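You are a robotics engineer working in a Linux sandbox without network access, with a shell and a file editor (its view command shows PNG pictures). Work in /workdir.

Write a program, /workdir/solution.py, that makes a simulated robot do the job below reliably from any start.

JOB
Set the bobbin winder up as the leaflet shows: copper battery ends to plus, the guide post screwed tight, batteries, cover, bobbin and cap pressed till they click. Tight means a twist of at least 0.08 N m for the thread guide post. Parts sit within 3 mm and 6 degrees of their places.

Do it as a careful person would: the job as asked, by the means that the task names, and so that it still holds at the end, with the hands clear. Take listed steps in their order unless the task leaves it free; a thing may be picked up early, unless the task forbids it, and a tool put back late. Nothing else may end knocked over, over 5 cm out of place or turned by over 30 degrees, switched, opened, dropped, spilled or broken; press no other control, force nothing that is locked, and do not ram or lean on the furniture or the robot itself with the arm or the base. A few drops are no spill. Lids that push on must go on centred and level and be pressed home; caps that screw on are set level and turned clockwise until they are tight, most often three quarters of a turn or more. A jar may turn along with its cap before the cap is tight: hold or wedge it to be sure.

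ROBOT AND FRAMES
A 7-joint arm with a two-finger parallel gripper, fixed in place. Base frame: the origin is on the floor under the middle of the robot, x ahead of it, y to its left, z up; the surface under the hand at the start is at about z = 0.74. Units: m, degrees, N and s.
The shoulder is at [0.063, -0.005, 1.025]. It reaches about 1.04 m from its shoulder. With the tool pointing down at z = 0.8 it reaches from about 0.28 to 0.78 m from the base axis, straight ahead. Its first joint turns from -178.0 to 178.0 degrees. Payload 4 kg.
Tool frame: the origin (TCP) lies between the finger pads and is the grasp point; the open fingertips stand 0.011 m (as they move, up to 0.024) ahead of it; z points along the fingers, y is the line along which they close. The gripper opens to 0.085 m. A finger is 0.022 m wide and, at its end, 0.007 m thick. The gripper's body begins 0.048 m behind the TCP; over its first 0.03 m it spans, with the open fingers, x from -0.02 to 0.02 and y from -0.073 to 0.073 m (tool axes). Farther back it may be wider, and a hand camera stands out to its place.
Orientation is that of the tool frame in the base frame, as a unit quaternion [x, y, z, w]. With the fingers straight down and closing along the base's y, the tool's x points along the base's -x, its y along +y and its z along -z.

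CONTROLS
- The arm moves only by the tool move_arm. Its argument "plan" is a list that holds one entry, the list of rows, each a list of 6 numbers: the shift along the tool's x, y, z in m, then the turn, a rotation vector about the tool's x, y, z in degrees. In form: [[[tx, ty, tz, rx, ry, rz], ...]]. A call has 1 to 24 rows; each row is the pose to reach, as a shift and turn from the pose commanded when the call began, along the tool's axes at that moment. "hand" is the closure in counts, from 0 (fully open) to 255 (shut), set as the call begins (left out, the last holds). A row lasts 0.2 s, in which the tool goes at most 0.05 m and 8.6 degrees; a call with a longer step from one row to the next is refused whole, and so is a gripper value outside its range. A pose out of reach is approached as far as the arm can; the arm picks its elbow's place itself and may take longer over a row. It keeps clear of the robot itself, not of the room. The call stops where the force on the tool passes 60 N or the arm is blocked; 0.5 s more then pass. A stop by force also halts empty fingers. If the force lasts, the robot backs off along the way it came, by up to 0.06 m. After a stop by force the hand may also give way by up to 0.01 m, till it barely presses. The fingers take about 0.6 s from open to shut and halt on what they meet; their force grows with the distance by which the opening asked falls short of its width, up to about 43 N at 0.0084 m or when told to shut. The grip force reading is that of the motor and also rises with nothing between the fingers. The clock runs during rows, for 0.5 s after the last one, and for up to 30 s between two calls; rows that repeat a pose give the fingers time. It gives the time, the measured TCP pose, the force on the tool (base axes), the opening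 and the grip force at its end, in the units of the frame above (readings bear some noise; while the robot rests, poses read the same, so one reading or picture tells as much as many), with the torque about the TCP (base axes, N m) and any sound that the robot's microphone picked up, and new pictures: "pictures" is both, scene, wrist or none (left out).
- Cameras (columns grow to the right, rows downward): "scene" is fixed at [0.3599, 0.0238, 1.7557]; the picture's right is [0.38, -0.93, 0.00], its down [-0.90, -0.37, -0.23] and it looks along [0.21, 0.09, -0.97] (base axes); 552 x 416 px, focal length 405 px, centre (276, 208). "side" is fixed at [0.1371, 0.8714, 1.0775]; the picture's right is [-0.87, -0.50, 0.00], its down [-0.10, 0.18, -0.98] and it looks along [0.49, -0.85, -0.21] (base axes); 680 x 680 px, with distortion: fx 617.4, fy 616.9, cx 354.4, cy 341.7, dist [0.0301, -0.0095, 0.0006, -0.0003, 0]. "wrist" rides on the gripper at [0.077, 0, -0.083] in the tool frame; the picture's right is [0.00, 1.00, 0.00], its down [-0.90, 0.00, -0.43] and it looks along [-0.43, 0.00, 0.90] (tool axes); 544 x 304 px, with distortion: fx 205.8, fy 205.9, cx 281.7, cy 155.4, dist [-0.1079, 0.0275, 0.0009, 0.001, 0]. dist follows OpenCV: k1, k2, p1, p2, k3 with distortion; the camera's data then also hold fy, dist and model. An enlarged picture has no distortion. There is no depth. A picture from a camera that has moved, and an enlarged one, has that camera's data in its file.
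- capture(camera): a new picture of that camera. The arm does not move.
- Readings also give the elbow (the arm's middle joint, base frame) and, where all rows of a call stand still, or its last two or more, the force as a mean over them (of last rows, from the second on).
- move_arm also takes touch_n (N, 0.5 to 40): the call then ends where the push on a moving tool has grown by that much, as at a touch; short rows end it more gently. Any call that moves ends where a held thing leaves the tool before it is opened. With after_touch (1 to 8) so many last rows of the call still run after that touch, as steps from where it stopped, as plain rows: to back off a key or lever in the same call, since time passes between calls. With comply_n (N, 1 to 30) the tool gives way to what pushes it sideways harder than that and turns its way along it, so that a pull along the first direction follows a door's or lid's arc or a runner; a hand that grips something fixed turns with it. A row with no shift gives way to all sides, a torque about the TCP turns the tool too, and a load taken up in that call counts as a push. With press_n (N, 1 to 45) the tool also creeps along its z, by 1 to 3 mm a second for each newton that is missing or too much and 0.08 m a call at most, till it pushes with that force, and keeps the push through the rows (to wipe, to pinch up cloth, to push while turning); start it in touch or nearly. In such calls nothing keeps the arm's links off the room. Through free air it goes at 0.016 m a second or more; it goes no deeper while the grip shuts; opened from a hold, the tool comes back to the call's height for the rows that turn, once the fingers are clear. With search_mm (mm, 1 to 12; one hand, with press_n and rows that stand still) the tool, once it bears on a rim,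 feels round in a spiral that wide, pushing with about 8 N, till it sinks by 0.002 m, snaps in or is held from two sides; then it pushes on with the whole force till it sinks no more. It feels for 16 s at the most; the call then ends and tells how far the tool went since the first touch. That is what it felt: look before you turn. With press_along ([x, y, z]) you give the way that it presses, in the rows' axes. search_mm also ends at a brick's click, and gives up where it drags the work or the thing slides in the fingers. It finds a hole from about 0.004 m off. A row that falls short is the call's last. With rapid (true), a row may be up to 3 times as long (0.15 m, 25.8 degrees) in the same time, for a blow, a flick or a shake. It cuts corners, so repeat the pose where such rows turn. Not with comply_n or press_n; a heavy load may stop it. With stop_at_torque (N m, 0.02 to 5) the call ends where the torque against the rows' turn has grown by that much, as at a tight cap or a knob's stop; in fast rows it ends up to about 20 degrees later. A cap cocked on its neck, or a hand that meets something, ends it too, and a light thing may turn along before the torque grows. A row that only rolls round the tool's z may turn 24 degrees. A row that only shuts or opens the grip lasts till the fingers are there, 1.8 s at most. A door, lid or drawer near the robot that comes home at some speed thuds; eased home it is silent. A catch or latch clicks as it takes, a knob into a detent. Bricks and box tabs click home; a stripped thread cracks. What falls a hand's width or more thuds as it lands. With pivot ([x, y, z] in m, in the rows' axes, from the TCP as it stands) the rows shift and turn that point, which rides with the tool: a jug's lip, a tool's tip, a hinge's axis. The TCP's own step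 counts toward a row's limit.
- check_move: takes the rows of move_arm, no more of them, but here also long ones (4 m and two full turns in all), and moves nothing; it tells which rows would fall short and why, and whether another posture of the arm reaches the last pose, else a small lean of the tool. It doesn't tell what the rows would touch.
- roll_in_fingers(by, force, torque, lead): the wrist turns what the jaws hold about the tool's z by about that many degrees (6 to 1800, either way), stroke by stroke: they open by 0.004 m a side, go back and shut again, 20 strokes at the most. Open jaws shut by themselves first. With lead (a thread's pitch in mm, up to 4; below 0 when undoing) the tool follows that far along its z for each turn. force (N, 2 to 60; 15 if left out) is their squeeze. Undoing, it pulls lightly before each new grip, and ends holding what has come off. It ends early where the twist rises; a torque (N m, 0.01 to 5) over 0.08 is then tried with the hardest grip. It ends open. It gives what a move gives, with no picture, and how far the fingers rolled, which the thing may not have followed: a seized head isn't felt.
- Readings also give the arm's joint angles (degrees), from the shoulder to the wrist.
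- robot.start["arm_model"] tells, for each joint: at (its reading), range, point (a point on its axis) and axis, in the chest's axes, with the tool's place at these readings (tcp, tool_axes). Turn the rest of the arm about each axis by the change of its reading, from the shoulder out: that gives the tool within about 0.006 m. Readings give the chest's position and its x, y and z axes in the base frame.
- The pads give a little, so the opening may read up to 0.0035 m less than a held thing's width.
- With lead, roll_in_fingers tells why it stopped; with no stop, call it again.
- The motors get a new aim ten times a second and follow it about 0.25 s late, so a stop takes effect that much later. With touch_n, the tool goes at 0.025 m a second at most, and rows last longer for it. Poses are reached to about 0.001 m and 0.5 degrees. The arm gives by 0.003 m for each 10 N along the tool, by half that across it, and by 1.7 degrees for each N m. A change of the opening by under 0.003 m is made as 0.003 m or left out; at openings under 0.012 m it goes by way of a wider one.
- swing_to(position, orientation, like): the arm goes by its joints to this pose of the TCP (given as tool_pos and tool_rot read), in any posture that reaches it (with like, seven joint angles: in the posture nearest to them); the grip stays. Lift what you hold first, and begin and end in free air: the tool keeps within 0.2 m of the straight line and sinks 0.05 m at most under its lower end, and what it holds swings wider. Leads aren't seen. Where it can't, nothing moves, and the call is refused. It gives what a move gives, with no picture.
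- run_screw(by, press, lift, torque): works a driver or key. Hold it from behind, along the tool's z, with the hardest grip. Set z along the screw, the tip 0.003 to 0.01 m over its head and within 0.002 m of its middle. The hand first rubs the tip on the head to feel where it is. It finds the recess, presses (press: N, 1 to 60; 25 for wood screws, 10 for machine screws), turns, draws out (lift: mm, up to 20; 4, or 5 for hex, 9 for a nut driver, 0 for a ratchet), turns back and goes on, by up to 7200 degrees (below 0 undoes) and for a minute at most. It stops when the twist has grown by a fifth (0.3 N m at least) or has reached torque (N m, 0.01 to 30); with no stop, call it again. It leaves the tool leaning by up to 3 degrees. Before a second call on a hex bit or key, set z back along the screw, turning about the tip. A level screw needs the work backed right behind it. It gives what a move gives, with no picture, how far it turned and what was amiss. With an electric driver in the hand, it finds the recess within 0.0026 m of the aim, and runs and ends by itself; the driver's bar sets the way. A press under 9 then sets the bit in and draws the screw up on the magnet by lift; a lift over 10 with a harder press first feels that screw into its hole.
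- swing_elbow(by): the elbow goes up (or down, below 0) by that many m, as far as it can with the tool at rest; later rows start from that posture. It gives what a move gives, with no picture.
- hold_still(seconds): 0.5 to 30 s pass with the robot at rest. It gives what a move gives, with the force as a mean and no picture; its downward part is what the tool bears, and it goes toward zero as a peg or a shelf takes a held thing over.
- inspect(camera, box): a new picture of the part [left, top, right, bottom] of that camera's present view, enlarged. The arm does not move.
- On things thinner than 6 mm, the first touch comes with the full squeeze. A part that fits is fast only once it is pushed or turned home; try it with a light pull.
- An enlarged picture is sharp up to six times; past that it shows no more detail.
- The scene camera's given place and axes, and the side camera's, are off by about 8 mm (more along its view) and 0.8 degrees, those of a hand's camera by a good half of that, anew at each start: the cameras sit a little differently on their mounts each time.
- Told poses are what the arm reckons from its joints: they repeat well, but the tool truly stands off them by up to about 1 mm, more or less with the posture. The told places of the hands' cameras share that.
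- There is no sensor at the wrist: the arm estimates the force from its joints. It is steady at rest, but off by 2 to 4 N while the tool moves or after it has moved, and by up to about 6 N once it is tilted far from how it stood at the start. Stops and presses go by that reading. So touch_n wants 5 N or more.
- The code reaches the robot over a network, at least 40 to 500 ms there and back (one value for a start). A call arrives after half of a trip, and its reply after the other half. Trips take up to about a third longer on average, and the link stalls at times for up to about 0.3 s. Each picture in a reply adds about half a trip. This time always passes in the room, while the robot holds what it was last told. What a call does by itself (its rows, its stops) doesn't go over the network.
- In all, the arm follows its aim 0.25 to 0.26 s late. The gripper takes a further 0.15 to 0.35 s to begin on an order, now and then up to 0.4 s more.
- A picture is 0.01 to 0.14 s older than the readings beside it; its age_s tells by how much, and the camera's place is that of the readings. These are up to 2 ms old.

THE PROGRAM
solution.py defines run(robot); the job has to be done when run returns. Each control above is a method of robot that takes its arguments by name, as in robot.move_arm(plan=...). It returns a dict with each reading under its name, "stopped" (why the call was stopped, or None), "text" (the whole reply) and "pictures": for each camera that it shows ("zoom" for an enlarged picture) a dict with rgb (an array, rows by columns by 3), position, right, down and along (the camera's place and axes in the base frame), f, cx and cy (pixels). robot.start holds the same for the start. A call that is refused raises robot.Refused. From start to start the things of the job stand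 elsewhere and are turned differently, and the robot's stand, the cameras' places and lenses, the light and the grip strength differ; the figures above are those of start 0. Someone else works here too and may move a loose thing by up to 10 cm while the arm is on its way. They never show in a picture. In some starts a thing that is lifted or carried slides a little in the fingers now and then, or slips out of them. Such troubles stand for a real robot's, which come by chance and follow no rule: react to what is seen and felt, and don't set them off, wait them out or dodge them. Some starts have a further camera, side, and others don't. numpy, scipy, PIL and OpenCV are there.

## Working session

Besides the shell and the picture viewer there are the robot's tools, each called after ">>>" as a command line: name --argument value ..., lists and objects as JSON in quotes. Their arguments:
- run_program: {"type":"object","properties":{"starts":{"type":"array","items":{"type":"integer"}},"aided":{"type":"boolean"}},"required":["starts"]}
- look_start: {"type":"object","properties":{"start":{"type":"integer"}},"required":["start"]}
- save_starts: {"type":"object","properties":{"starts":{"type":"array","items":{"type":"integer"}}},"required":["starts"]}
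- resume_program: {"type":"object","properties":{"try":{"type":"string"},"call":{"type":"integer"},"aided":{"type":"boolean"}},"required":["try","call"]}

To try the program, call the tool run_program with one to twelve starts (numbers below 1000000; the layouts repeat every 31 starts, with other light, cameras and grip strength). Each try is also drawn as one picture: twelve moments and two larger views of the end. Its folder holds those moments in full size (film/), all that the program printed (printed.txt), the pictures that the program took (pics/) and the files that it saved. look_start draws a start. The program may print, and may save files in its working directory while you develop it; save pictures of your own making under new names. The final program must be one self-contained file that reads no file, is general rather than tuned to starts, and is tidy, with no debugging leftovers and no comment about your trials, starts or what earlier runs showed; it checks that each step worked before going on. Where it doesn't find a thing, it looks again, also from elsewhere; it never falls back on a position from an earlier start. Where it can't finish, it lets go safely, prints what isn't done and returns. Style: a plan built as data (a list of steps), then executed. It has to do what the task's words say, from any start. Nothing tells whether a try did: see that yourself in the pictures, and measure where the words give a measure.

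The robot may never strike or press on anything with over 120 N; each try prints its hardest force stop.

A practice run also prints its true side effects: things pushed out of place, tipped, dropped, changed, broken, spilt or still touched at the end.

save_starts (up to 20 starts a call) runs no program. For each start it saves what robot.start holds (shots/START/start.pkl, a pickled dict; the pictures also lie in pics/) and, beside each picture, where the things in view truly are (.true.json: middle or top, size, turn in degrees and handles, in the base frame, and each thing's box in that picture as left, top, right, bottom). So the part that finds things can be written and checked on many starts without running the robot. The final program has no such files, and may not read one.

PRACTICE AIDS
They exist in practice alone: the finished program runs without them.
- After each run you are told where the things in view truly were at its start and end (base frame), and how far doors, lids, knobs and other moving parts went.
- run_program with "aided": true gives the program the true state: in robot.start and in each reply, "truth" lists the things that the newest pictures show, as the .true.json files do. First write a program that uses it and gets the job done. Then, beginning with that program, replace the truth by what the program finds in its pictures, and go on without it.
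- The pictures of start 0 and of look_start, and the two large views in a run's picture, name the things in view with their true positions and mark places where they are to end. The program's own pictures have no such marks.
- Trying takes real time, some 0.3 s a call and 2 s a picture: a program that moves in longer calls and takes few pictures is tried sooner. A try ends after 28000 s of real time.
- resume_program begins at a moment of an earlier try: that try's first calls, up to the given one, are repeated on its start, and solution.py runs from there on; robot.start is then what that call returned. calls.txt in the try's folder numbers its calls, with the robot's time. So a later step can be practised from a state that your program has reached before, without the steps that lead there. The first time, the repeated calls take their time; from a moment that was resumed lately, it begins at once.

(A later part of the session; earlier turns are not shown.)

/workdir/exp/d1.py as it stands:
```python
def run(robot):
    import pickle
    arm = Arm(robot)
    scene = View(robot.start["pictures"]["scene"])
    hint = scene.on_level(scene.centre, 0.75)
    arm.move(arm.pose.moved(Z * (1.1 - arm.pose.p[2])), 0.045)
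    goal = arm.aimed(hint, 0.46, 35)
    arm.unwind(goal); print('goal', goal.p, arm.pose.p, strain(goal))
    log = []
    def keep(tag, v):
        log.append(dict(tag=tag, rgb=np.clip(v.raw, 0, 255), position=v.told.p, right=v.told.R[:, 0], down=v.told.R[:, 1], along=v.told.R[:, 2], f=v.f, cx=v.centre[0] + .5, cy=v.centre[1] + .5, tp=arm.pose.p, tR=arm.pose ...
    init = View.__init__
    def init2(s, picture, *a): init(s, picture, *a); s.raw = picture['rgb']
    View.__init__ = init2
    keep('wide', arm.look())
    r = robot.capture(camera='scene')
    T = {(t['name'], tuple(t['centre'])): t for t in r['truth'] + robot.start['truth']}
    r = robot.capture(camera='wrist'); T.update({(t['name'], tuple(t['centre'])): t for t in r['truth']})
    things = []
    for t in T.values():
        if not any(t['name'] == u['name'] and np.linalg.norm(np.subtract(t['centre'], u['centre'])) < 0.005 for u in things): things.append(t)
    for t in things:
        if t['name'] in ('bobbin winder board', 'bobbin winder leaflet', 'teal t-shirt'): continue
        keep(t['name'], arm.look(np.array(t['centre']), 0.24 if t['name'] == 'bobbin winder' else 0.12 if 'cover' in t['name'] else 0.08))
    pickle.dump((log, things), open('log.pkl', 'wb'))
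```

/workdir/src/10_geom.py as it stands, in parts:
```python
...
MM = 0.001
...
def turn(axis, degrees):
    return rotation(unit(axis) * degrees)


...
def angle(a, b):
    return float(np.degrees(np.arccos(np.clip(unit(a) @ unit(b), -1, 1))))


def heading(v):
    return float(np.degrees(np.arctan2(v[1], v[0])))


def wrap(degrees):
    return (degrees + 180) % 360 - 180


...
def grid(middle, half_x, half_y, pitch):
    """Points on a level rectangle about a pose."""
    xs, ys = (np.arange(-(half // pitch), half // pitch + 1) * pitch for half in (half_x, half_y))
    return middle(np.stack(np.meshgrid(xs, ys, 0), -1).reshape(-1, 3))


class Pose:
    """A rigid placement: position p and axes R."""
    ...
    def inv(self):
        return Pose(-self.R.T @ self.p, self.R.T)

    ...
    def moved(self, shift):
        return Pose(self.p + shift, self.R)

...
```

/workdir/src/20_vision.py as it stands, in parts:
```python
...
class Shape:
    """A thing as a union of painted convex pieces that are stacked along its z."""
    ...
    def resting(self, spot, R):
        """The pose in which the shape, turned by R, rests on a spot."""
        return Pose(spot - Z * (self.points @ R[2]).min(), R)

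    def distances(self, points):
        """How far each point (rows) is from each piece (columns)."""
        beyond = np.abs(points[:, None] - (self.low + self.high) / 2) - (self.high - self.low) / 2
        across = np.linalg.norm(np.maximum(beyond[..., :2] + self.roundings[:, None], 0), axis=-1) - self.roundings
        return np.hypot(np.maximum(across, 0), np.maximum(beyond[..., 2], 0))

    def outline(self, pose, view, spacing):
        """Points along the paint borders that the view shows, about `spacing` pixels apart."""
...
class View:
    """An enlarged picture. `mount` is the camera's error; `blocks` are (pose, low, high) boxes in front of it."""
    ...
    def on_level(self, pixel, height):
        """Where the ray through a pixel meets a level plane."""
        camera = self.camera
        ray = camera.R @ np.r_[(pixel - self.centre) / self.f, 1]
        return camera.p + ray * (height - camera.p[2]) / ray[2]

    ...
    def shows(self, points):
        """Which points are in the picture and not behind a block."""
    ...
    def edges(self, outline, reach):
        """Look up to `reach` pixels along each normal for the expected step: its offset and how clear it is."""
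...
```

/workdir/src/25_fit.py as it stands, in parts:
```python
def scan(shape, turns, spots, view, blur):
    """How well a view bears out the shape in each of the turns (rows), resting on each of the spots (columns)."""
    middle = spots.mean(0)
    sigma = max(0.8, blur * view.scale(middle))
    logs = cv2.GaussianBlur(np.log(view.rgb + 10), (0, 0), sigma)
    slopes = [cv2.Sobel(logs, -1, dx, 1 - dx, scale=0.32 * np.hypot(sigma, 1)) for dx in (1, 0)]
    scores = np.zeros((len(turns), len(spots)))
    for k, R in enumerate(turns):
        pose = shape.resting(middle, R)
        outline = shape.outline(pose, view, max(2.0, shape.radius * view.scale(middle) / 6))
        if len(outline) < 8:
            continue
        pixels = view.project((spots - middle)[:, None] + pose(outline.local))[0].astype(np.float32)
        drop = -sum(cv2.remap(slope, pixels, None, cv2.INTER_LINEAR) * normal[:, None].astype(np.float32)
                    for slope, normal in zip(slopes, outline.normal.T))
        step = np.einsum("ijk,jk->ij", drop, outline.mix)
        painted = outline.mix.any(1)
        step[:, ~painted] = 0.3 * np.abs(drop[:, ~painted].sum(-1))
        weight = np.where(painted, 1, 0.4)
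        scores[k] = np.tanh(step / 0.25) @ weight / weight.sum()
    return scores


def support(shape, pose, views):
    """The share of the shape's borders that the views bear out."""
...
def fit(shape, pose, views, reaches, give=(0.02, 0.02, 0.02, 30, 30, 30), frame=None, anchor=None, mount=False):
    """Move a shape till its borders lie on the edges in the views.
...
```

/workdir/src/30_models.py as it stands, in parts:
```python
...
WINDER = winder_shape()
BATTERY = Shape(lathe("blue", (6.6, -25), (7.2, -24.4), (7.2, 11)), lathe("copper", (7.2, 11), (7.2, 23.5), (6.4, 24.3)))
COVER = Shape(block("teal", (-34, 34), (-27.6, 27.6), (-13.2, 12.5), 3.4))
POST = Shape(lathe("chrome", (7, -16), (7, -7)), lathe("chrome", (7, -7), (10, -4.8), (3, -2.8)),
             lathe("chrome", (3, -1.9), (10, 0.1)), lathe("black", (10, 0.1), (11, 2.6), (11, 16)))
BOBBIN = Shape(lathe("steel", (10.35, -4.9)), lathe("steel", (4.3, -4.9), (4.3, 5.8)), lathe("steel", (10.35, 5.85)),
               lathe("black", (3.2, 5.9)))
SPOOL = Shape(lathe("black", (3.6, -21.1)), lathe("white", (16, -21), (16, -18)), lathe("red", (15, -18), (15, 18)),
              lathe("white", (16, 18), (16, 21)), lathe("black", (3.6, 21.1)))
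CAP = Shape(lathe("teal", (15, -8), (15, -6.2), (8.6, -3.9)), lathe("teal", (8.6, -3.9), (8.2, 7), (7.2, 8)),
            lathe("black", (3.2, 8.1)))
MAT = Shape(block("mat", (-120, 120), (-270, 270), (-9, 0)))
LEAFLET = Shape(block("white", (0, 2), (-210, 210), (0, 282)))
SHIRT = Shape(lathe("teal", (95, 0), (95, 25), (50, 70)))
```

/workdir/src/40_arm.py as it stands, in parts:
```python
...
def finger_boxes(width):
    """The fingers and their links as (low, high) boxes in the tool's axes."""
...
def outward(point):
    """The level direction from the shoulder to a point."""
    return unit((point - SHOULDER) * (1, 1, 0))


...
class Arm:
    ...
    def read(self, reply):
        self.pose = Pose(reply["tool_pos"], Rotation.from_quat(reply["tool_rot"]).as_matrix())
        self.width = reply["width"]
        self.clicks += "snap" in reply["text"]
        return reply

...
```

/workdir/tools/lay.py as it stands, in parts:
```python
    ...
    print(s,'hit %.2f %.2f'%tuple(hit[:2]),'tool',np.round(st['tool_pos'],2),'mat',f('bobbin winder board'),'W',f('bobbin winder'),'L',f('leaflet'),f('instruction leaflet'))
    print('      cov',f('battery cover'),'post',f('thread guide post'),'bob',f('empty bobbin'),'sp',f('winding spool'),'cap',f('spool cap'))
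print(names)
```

View /workdir/v/a.png

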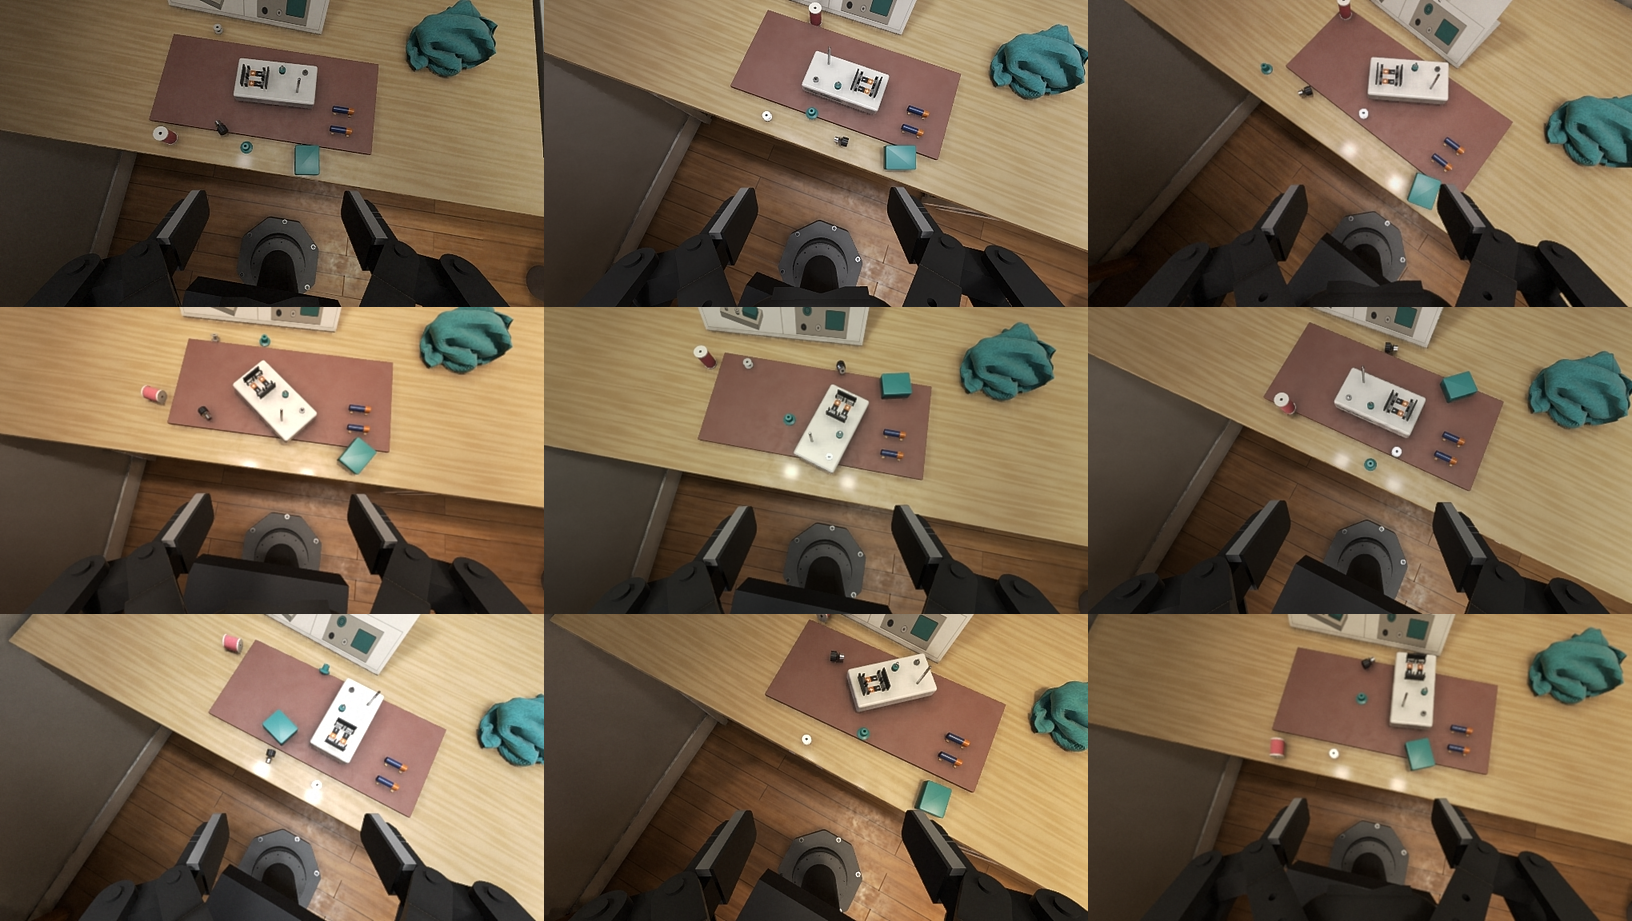

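View /workdir/v/b.png

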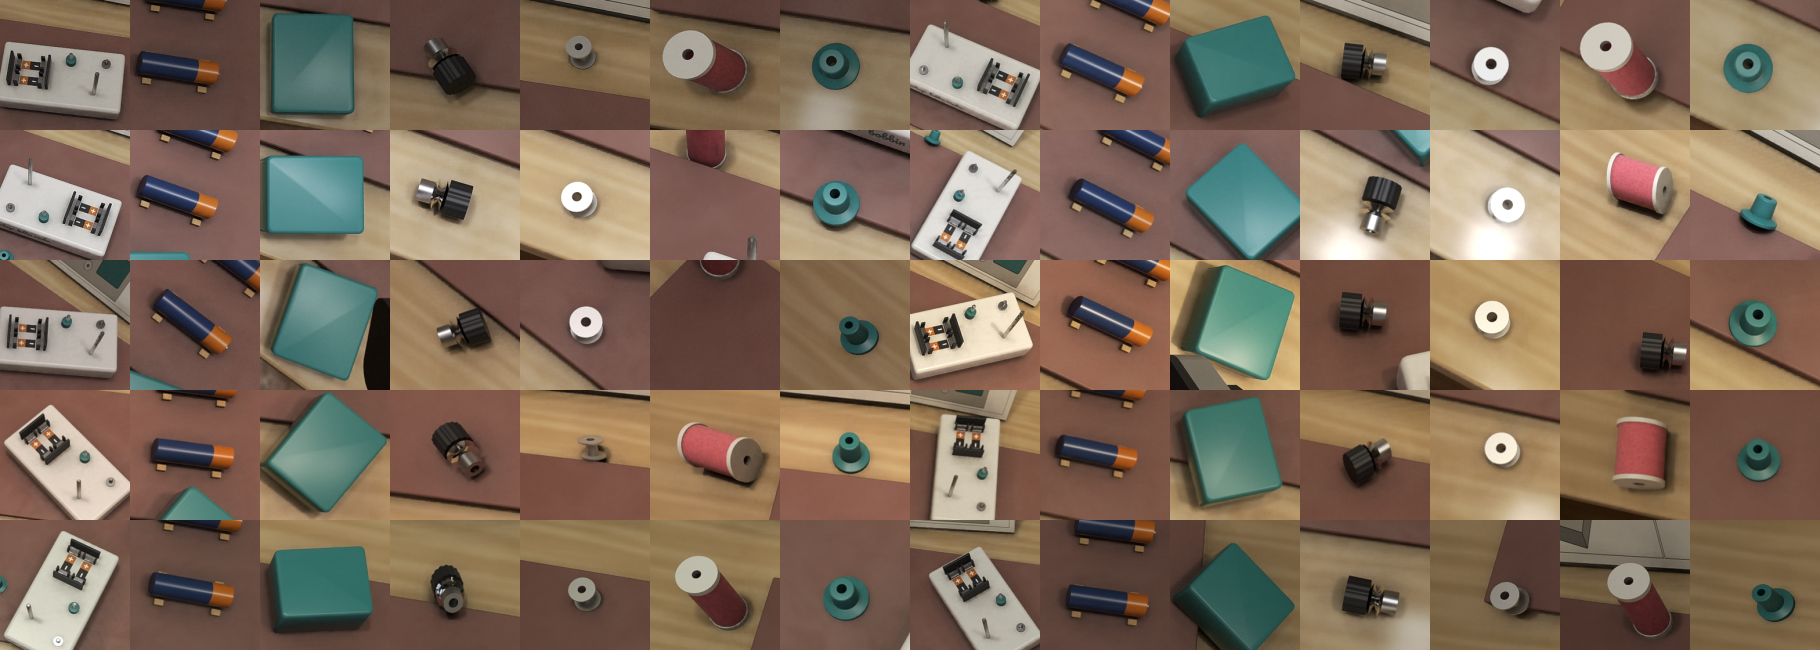

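```bash
cd /workdir && cat > src/35_kinds.py <<'E'


@dataclass(frozen=True, eq=False)
class Kind:
    """What is known beforehand of a kind of thing; lengths are in mm.

    rests: the ways it may lie, as (tilt, first heading, last heading) from the mat's heading.
    grain: the pitch at which it is searched for. berth: extra room that the hand gives it.
    widths: its width between the fingers, across its y and, for a box, across its x.
    grip: where on its z it is taken. bite: how far the fingertips go past that point.
    depth: how far below that point the pads may reach when it stands upright.
    """
    shape: Shape
    rests: tuple
    grain: float
    berth: float = 0
    widths: tuple = ()
    grip: float = 0
    bite: float = 0
    depth: float = 99

    def turns(self, pitch, ahead):
        """The orientations to try in a search."""
        step = np.clip(np.degrees(1.5 * pitch / self.shape.radius), 2, 30)
        return np.array([turn(Z, ahead + swing) @ turn(Y, tilt) for tilt, first, last in self.rests
                         for swing in np.arange(first, last + 1e-6, step)])


UPRIGHT = (0, 0, 0)
KINDS = {
    "mat": Kind(MAT, ((0, -90, 90),), 12),
    "leaflet": Kind(LEAFLET, ((20, -24, 24),), 8, berth=6),
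    "shirt": Kind(SHIRT, (UPRIGHT,), 20),
    "winder": Kind(WINDER, ((0, 0, 359),), 7),
    "battery": Kind(BATTERY, ((90, 0, 359),), 5, widths=(14.4,), bite=4),
    "cover": Kind(COVER, ((0, 0, 179),), 6, widths=(55.2, 68), bite=4),
    "post": Kind(POST, (UPRIGHT, (90, 0, 359), (115, 0, 359), (180, 0, 0)), 4, widths=(21.6,), grip=9, bite=6.5),
    "bobbin": Kind(BOBBIN, (UPRIGHT, (35, 0, 359), (90, 0, 179)), 4, widths=(20.2,), bite=3.3, depth=3.8),
    "spool": Kind(SPOOL, (UPRIGHT, (90, 0, 179)), 5, widths=(31.4,), grip=10, bite=8),
    "cap": Kind(CAP, (UPRIGHT, (35, 0, 359), (115, 0, 359), (180, 0, 0)), 4, widths=(16.4,), grip=3, bite=5, depth=6),
}
E
cat > src/50_room.py <<'E'


# ---------------------------------------------------------------- what is on the table

class Thing:
    """A thing on the table. Its pose is None while unknown; once mounted, `seat` is its pose on the winder."""

    def __init__(self, name):
        self.name, self.kind, self.shape = name, KINDS[name], KINDS[name].shape
        self.pose = self.seat = None


class Room:
    """The things as last seen: what they stand on, and how near the hand may come."""

    def __init__(self, part_names):
        self.table = 0.74
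        self.mat, self.leaflet, self.shirt, self.winder = map(Thing, ("mat", "leaflet", "shirt", "winder"))
        self.parts = [Thing(name) for name in part_names]

    def known(self):
        return [t for t in (self.mat, self.leaflet, self.shirt, self.winder, *self.parts) if t.pose is not None]

    def ground(self, points, without=None):
        """The points set down on what is under them: the table, the mat or the winder's deck."""
        heights = np.full(len(points), self.table)
        for base in (self.mat, self.winder):
            if base.pose is not None and base is not without:
                heights[np.all(np.abs(base.pose.inv(points)[:, :2]) < base.shape.high[0, :2], axis=1)] = base.pose.p[2]
        return np.c_[points[:, :2], heights]

    def gaps(self, points, without=()):
        """The distances from a cloud of points to the table and to the pieces of the things near it."""
        gaps = [points[:, 2].min() - self.table]
        for thing in self.known():
            if thing not in without:
                local = thing.pose.inv(points)
                low, high = thing.shape.bounds
                near = local[np.all((local > low - 0.025) & (local < high + 0.025), axis=1)]
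                if len(near):
                    gaps.extend(thing.shape.distances(near).min(0) - thing.kind.berth * MM)
        return np.array(gaps)

    def elbow_room(self, spots, without=()):
        """For each spot on the ground, the distance to the nearest thing that stands on the table or mat."""
        room = np.full(len(spots), 0.2)
        for thing in self.known():
            if thing is not self.mat and thing not in without:
                room = np.minimum(room, thing.shape.distances(thing.pose.inv(spots + 0.006 * Z)).min(1))
        return room

    def looks(self, thing):
        """The shape that a thing shows; the winder's takes in the parts mounted on it."""
        if thing is not self.winder:
            return thing.shape
        return Shape(*WINDER.pieces, *((part.seat(points), paint, 0) for part in self.parts if part.seat
                                       for points, paint, _ in part.shape.pieces))

    def survey(self, thing, view, spots, pitch):
        """The orientations tried, and how well each fits the view at each spot."""
        ahead = heading(outward(spots.mean(0)) if self.mat.pose is None else self.mat.pose.R[:, 0])
        turns = thing.kind.turns(pitch, ahead)
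        return turns, scan(self.looks(thing), turns, spots, view, 0.6 * pitch)

    def recognise(self, thing, views, spots, pitch):
        """A thing's best pose about the spots, with the support for it."""
        shape = self.looks(thing)
        spots = self.ground(spots, without=thing)
        turns, scores = self.survey(thing, views[0], spots, pitch)
        rank, found = scores.max(1), []
        tip = 10 if thing in self.parts else 0.3
        give = (0.02, 0.02, 0.002 if len(views) == 1 else 0.005, tip, tip, 20)
        while len(found) < 4 and rank.max() >= 0.7 * scores.max() > 0:
            k = rank.argmax()
            pose = shape.resting(spots[scores[k].argmax()], turns[k])
            pose = fit(shape, pose, views, pitch / MM * np.array([2, 1.3, 0.7, 0.4, 0.25]), give)
            found.append((support(shape, pose, views), pose))
            rank[np.linalg.norm(turns - turns[k], axis=(1, 2)) < 0.6] = -1
        return max(found, key=lambda pair: pair[0], default=(0.0, None))

    def candidates(self, thing, view, count):
        """The likeliest places of a thing in a wide view, best first."""
        pitch = thing.kind.grain * MM
        spots = self.ground(grid(self.mat.pose, 0.29, 0.46, pitch), without=thing)
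        others = [t for t in self.known() if t is self.winder or t is thing]
        spots = spots[view.shows(spots) & (self.elbow_room(spots, others) > 0.004)]
        if self.leaflet.pose is not None:
            behind = self.leaflet.pose.inv(spots)
            spots = spots[(behind[:, 0] < 0) | (np.abs(behind[:, 1]) > LEAFLET.high[0, 1])]
        scores = self.survey(thing, view, spots, pitch)[1].max(0)
        for _ in range(count):
            best = spots[scores.argmax()]
            yield best
            scores[np.linalg.norm(spots - best, axis=1) < max(0.02, 0.7 * thing.shape.radius)] = -1
E
cat > tools/off1.py <<'E'
import sys,pickle,glob,time
exec(''.join(open(f).read() for f in sorted(glob.glob('/workdir/src/[1-5]*.py'))))
np.set_printoptions(precision=3,suppress=True,linewidth=200)
def draw(v,items,sc=1):
    im=cv2.resize(np.clip(v.rgb[...,::-1]*1.1,0,255).astype(np.uint8),None,fx=sc,fy=sc,interpolation=cv2.INTER_CUBIC)
    for shape,pose in items:
        o=shape.outline(pose,v,4)
        if len(o):
            d,c=v.edges(o,3)
            for p,dd,cc in zip(o.pixel,d,c): cv2.circle(im,tuple((((p+0.5)*sc-0.5)*16).astype(int)),12,(0,255,0) if cc>0.5 and abs(dd)<1.5 else (0,0,255),-1,cv2.LINE_AA,4)
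    return im
def sheet(ims,cols,name='/workdir/v/a.png'):
    ims=list(ims)
    while len(ims)%cols: ims.append(ims[0]*0)
    cv2.imwrite(name,np.vstack([np.hstack(ims[i:i+cols]) for i in range(0,len(ims),cols)]))
NAMES={'battery':'battery','cover':'battery cover','post':'thread guide post','bobbin':'empty bobbin','spool':'winding spool','cap':'spool cap','winder':'bobbin winder'}
def mkview(l): return View(l,None,[(Pose(l['tp'],l['tR']),lo,hi) for lo,hi in finger_boxes(l['w'])])
E
cat > tools/t1.py <<'E'
exec(open('/workdir/tools/off1.py').read())
ims=[]
for f in sys.argv[1:]:
    L,T=pickle.load(open(f+'/log.pkl','rb')); v=mkview(L[0]); t0=time.time()
    room=Room(['battery','battery','cover','cap','spool','post','bobbin'])
    hint=v.on_level(v.centre-(0,40),0.75)
    s,room.mat.pose=room.recognise(room.mat,[v],grid(Pose(hint),0.2,0.2,0.012),0.012)
    M=room.mat.pose; print(f,'mat %.2f'%s,M.p,heading(M.R[:,0]),'%.1fs'%(time.time()-t0),end=' ')
    s,room.leaflet.pose=room.recognise(room.leaflet,[v],grid(M.moved(M.R[:,0]*0.2),0.1,0.24,0.008),0.008)
    print('leaf %.2f'%s,M.inv(room.leaflet.pose.p),wrap(heading(room.leaflet.pose.R[:,1])-90),'%.1fs'%(time.time()-t0),end=' ')
    sp=grid(M,0.4,0.6,0.02); sc=room.survey(room.shirt,v,room.ground(sp),0.02)[1][0]; room.shirt.pose=Pose(room.ground(sp)[sc.argmax()]); print('shirt %.2f'%sc.max(),room.shirt.pose.p)
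    out=''
    for th in [room.winder]+room.parts:
        tr=[np.array(t['centre']) for t in T if t['name']==NAMES[th.name]]
        zs=[l for l in L if l['tag']==NAMES[th.name]]
        t0=time.time(); rank=-1
        for i,c in enumerate(room.candidates(th,v,12)):
            d=[np.linalg.norm((c-t)[:2]) for t in tr]
            if d and min(d)<0.02: rank=i; k=int(np.argmin(d)); break
        t1=time.time()
        if rank<0: out+=f'   {th.name} NOT FOUND'; continue
        z=mkview(zs[k]); p=th.kind.grain*MM/3
        s,th.pose=room.recognise(th,[z],grid(Pose(c),0.014,0.014,p),p)
        if th.pose is None: out+=f'   {th.name} none'; continue
        tt=[t for t in T if t['name']==NAMES[th.name]][k]
        out+=f'   {th.name} #{rank} {s:.2f} e{np.linalg.norm((th.pose.p-tr[k])[:2])*1000:.0f} t{angle(th.pose.axis,Z):.0f}/{tt.get("tilt")} {t1-t0:.1f}+{time.time()-t1:.1f}s'
    print(out)
    ims.append(draw(v,[(t.shape,t.pose) for t in room.known()]))
sheet(ims,3)
E
python3 tools/t1.py runs/014_start*
```

```text
runs/014_start31 mat 0.97 [0.637 0.126 0.751] -0.3158384599623767 0.2s leaf 1.00 [ 0.205  0.095 -0.011] -3.634723811485344 0.2s shirt 0.86 [ 0.855 -0.335  0.74 ]
   winder #0 0.91 e6 t0/0 3.4+0.5s   battery #0 0.85 e6 t92/9 0.8+0.1s   battery #0 0.71 e6 t92/9 0.8+0.1s   cover #0 0.54 e6 t1/0 0.5+0.1s   cap #0 0.99 e7 t1/0 1.3+0.2s   spool #0 0.78 e8 t1/0 0.6+0.1s   post #0 0.91 e6 t90/90 2.1+0.3s   bobbin #0 0.92 e4 t91/0 0.6+0.2s
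runs/014_start32 mat 0.92 [0.687 0.177 0.747] 0.21325153692723506 0.1s leaf 0.92 [ 0.18   0.117 -0.006] 0.644627604777952 0.2s shirt 0.82 [ 0.889 -0.262  0.74 ]
   winder #0 0.90 e7 t0/0 3.1+0.5s   battery #0 0.74 e7 t91/9 0.7+0.1s   battery #0 0.74 e7 t91/9 0.7+0.1s   cover #0 0.80 e5 t7/8 0.4+0.1s   cap #0 0.87 e7 t0/0 1.2+0.2s   spool #0 0.68 e8 t4/0 0.5+0.1s   post #0 0.84 e6 t90/90 1.9+0.3s   bobbin #0 0.92 e7 t1/0 0.5+0.2s
runs/014_start33 mat 0.89 [0.551 0.277 0.747] -2.95532076762124 0.2s leaf 0.78 [ 0.176  0.126 -0.007] -6.952663193514695 0.2s shirt 0.64 [ 0.749 -0.154  0.74 ]
   winder #0 0.90 e6 t0/0 2.9+0.5s   battery #0 0.58 e6 t86/9 0.7+0.1s   battery #0 0.58 e6 t90/9 0.7+0.1s   cover #0 0.62 e5 t7/7 0.4+0.1s   cap #0 0.98 e3 t1/0 1.1+0.2s   spool #0 0.30 e4 t91/0 0.5+0.1s   post #0 0.73 e3 t90/90 1.7+0.3s   bobbin #0 0.99 e5 t1/0 0.5+0.2s
runs/014_start34 mat 0.91 [0.591 0.07  0.752] -0.13867004644535122 0.1s leaf 0.95 [ 0.203  0.093 -0.011] 0.6879122378656177 0.2s shirt 0.71 [ 0.81 -0.39  0.74]
   winder #0 0.76 e5 t0/0 3.1+0.5s   battery #0 0.64 e4 t90/9 0.8+0.1s   battery #0 0.70 e4 t90/9 0.8+0.1s   cover #0 0.78 e10 t12/8 0.5+0.1s   cap #0 0.95 e9 t0/0 1.3+0.2s   spool #0 0.67 e6 t90/90 0.6+0.1s   post #8 0.89 e6 t91/90 1.9+0.3s   bobbin NOT FOUND
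runs/014_start35 mat 0.87 [0.582 0.123 0.752] 0.6294243808954065 0.1s leaf 0.93 [ 0.201  0.13  -0.01 ] 4.638163089025568 0.2s shirt 0.87 [ 0.807 -0.335  0.74 ]
   winder #0 0.88 e4 t0/0 3.1+0.5s   battery #0 0.81 e3 t90/9 0.8+0.1s   battery #0 0.73 e4 t90/9 0.8+0.1s   cover #0 0.59 e4 t0/0 0.4+0.1s   cap #0 0.85 e6 t1/0 1.3+0.2s   spool #0 0.81 e8 t0/0 0.5+0.1s   post #8 0.85 e5 t116/116 2.0+0.3s   bobbin #0 0.99 e7 t0/0 0.5+0.2s
runs/014_start36 mat 0.89 [0.583 0.2   0.756] -0.8798334082299265 0.1s leaf 0.99 [ 0.185  0.168 -0.016] 1.7765506738998624 0.2s shirt 0.79 [ 0.816 -0.244  0.74 ]
   winder #0 0.90 e3 t0/0 3.2+0.5s   battery #0 0.93 e4 t91/9 0.8+0.1s   battery #0 0.90 e4 t90/9 0.8+0.1s   cover #0 0.76 e4 t1/0 0.4+0.1s   cap #0 0.97 e5 t176/0 1.3+0.2s   spool #0 0.93 e3 t0/0 0.6+0.1s   post #0 0.75 e2 t89/90 1.9+0.3s   bobbin #0 0.97 e3 t1/0 0.5+0.2s
runs/014_start37 mat 0.93 [0.587 0.158 0.748] 0.018454105280721018 0.2s leaf 0.99 [ 0.2    0.146 -0.007] -4.001129404901235 0.2s shirt 0.58 [ 0.787 -0.262  0.74 ]
   winder #0 0.91 e11 t0/0 3.1+0.5s   battery #0 0.73 e11 t90/9 0.7+0.1s   battery #0 0.75 e11 t90/9 0.8+0.1s   cover #0 0.61 e8 t23/0 0.4+0.1s   cap #0 0.92 e12 t38/37 1.2+0.2s   spool #0 0.75 e12 t90/90 0.6+0.1s   post #0 0.87 e10 t90/90 1.9+0.3s   bobbin #5 0.85 e11 t5/0 0.5+0.2s
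runs/014_start38 mat 0.69 [0.662 0.153 0.753] 2.339236001422762 0.2s leaf 0.95 [ 0.187  0.129 -0.014] -1.981283566242098 0.2s shirt 0.55 [ 0.86  -0.279  0.74 ]
   winder #0 0.90 e2 t0/0 3.2+0.5s   battery #0 0.79 e6 t87/9 0.8+0.1s   battery #0 0.79 e6 t87/9 0.7+0.1s   cover #0 0.74 e12 t11/0 0.4+0.1s   cap #0 0.92 e4 t1/0 1.3+0.2s   spool NOT FOUND   post #5 0.59 e2 t91/90 1.9+0.3s   bobbin #0 0.79 e3 t1/0 0.5+0.2s
runs/014_start39 mat 0.84 [0.597 0.076 0.744] 0.5455363733314729 0.2s leaf 0.89 [ 0.18   0.1   -0.004] -0.1271306415046638 0.2s shirt 0.89 [ 0.802 -0.382  0.74 ]
   winder #0 0.83 e10 t0/0 3.3+0.5s   battery #0 0.75 e8 t90/9 0.8+0.1s   battery #0 0.74 e8 t90/9 0.7+0.1s   cover #0 0.53 e6 t4/0 0.4+0.1s   cap #0 0.75 e8 t1/0 1.3+0.2s   spool #0 0.78 e7 t89/90 0.6+0.1s   post #0 0.58 e6 t117/90 2.0+0.3s   bobbin #1 0.88 e7 t1/0 0.5+0.2s
runs/014_start40 mat 0.89 [0.644 0.121 0.745] -2.631816141469176 0.2s leaf 0.89 [ 0.164  0.181 -0.004] 1.767875327177478 0.2s shirt 0.89 [ 0.826 -0.268  0.74 ]
   winder #0 0.89 e7 t0/0 3.1+0.5s   battery #0 0.80 e9 t91/9 0.8+0.1s   battery #0 0.86 e9 t92/9 0.8+0.1s   cover #0 0.72 e10 t8/8 0.4+0.1s   cap #2 0.95 e12 t1/0 1.2+0.2s   spool #0 0.86 e9 t0/0 0.5+0.1s   post #0 0.84 e9 t89/90 1.8+0.3s   bobbin #0 0.88 e5 t1/0 0.5+0.2s
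```

```bash
cd /workdir && python3 - <<'E'
s=open('/workdir/src/25_fit.py').read()
s=s.replace('''        scores[k] = np.tanh(step / 0.25) @ weight / weight.sum()
''','''        votes = np.tanh(step / 0.2) * weight / weight.sum()
        lopsided = np.linalg.norm(votes @ (outline.normal - weight @ outline.normal / weight.sum()), axis=1)
        scores[k] = votes.sum(1) - lopsided
''')
open('/workdir/src/25_fit.py','w').write(s)
E
python3 tools/t1.py runs/014_start* | sed 's/ [0-9.]*+[0-9.]*s//g'
```

```text
runs/014_start31 mat 0.97 [0.637 0.126 0.751] -0.3158384599623767 0.2s leaf 0.98 [ 0.205  0.095 -0.011] -3.6389042453936895 0.2s shirt 0.85 [ 0.835 -0.315  0.74 ]
   winder #0 0.91 e6 t0/0   battery #0 0.85 e6 t92/9   battery #0 0.71 e6 t92/9   cover #0 0.54 e6 t1/0   cap #0 0.99 e7 t1/0   spool #0 0.78 e8 t1/0   post #0 0.91 e6 t90/90   bobbin #0 0.92 e5 t90/0
runs/014_start32 mat 0.92 [0.687 0.177 0.747] 0.2138025803073464 0.2s leaf 0.92 [ 0.18   0.117 -0.006] 0.6496133838319906 0.2s shirt 0.85 [ 0.889 -0.262  0.74 ]
   winder #0 0.90 e7 t0/0   battery #0 0.74 e7 t91/9   battery #0 0.74 e7 t91/9   cover #0 0.81 e4 t20/8   cap #0 0.87 e7 t0/0   spool #0 0.68 e8 t4/0   post #0 0.85 e6 t90/90   bobbin #0 0.93 e7 t1/0
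runs/014_start33 mat 0.89 [0.551 0.277 0.747] -2.95532076762124 0.2s leaf 0.78 [ 0.176  0.126 -0.007] -6.952663193514695 0.2s shirt 0.51 [ 0.748 -0.174  0.74 ]
   winder #0 0.90 e6 t0/0   battery #0 0.63 e6 t89/9   battery #0 0.58 e6 t90/9   cover #0 0.62 e5 t7/7   cap #0 0.98 e3 t1/0   spool #0 0.83 e5 t2/0   post #0 0.58 e4 t93/90   bobbin #0 0.98 e5 t1/0
runs/014_start34 mat 0.91 [0.591 0.07  0.752] -0.13867004644535122 0.2s leaf 0.95 [ 0.203  0.093 -0.011] 0.6879122378656177 0.2s shirt 0.68 [ 0.79 -0.37  0.74]
   winder #0 0.76 e5 t0/0   battery #0 0.69 e4 t90/9   battery #0 0.66 e4 t90/9   cover #0 0.78 e10 t12/8   cap #0 0.95 e9 t0/0   spool #0 0.67 e6 t90/90   post #2 0.88 e6 t91/90   bobbin #1 0.77 e9 t29/30
runs/014_start35 mat 0.87 [0.582 0.123 0.752] 0.6294243808954065 0.2s leaf 0.93 [ 0.201  0.13  -0.01 ] 4.638163089025568 0.2s shirt 0.82 [ 0.807 -0.315  0.74 ]
   winder #0 0.88 e4 t0/0   battery #0 0.75 e4 t90/9   battery #0 0.81 e3 t90/9   cover #0 0.59 e4 t0/0   cap #0 0.85 e6 t1/0   spool #0 0.81 e8 t0/0   post #4 0.83 e5 t116/116   bobbin #0 0.99 e7 t0/0
runs/014_start36 mat 0.89 [0.583 0.2   0.756] -0.8798334082299265 0.2s leaf 0.99 [ 0.185  0.168 -0.016] 1.7765506738998624 0.2s shirt 0.80 [ 0.816 -0.244  0.74 ]
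   winder #0 0.90 e3 t0/0   battery #0 0.93 e4 t91/9   battery #0 0.91 e4 t90/9   cover #0 0.76 e4 t1/0   cap #0 0.97 e5 t176/0   spool #0 0.93 e3 t0/0   post #0 0.75 e2 t89/90   bobbin #0 0.97 e3 t1/0
runs/014_start37 mat 0.93 [0.587 0.158 0.748] 0.018454105280721018 0.2s leaf 0.99 [ 0.2    0.146 -0.007] -4.001129404901235 0.3s shirt 0.43 [ 0.787 -0.262  0.74 ]
   winder #0 0.91 e11 t0/0   battery #0 0.73 e11 t90/9   battery #0 0.75 e11 t90/9   cover #0 0.61 e8 t23/0   cap #0 0.87 e14 t37/37   spool #0 0.75 e12 t90/90   post #0 0.87 e10 t90/90   bobbin #2 0.84 e11 t1/0
runs/014_start38 mat 0.70 [0.661 0.164 0.754] 2.2881499392477194 0.2s leaf 0.95 [ 0.187  0.119 -0.015] -1.9854091298170147 0.2s shirt 0.30 [ 0.838 -0.25   0.74 ]
   winder #0 0.90 e2 t0/0   battery #0 0.79 e6 t87/9   battery #0 0.81 e6 t87/9   cover #0 0.72 e12 t11/0   cap #0 0.91 e3 t1/0   spool NOT FOUND   post #2 0.63 e1 t89/90   bobbin #0 0.76 e3 t1/0
runs/014_start39 mat 0.84 [0.597 0.076 0.744] 0.5455363733314729 0.1s leaf 0.89 [ 0.18   0.1   -0.004] -0.1271306415046638 0.2s shirt 0.89 [ 0.802 -0.382  0.74 ]
   winder #0 0.83 e10 t0/0   battery #0 0.76 e8 t90/9   battery #0 0.74 e8 t90/9   cover #0 0.53 e6 t4/0   cap #0 0.76 e8 t2/0   spool #0 0.78 e7 t89/90   post #0 0.59 e4 t116/90   bobbin #1 0.90 e7 t2/0
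runs/014_start40 mat 0.89 [0.644 0.121 0.745] -2.63064007353276 0.2s leaf 0.89 [ 0.164  0.181 -0.004] 1.7682971429350403 0.2s shirt 0.92 [ 0.826 -0.268  0.74 ]
   winder #0 0.89 e7 t0/0   battery #0 0.86 e9 t92/9   battery #0 0.80 e9 t91/9   cover #0 0.72 e10 t8/8   cap #3 0.95 e12 t1/0   spool #0 0.86 e9 t0/0   post #0 0.84 e9 t89/90   bobbin #0 0.88 e5 t1/0
```

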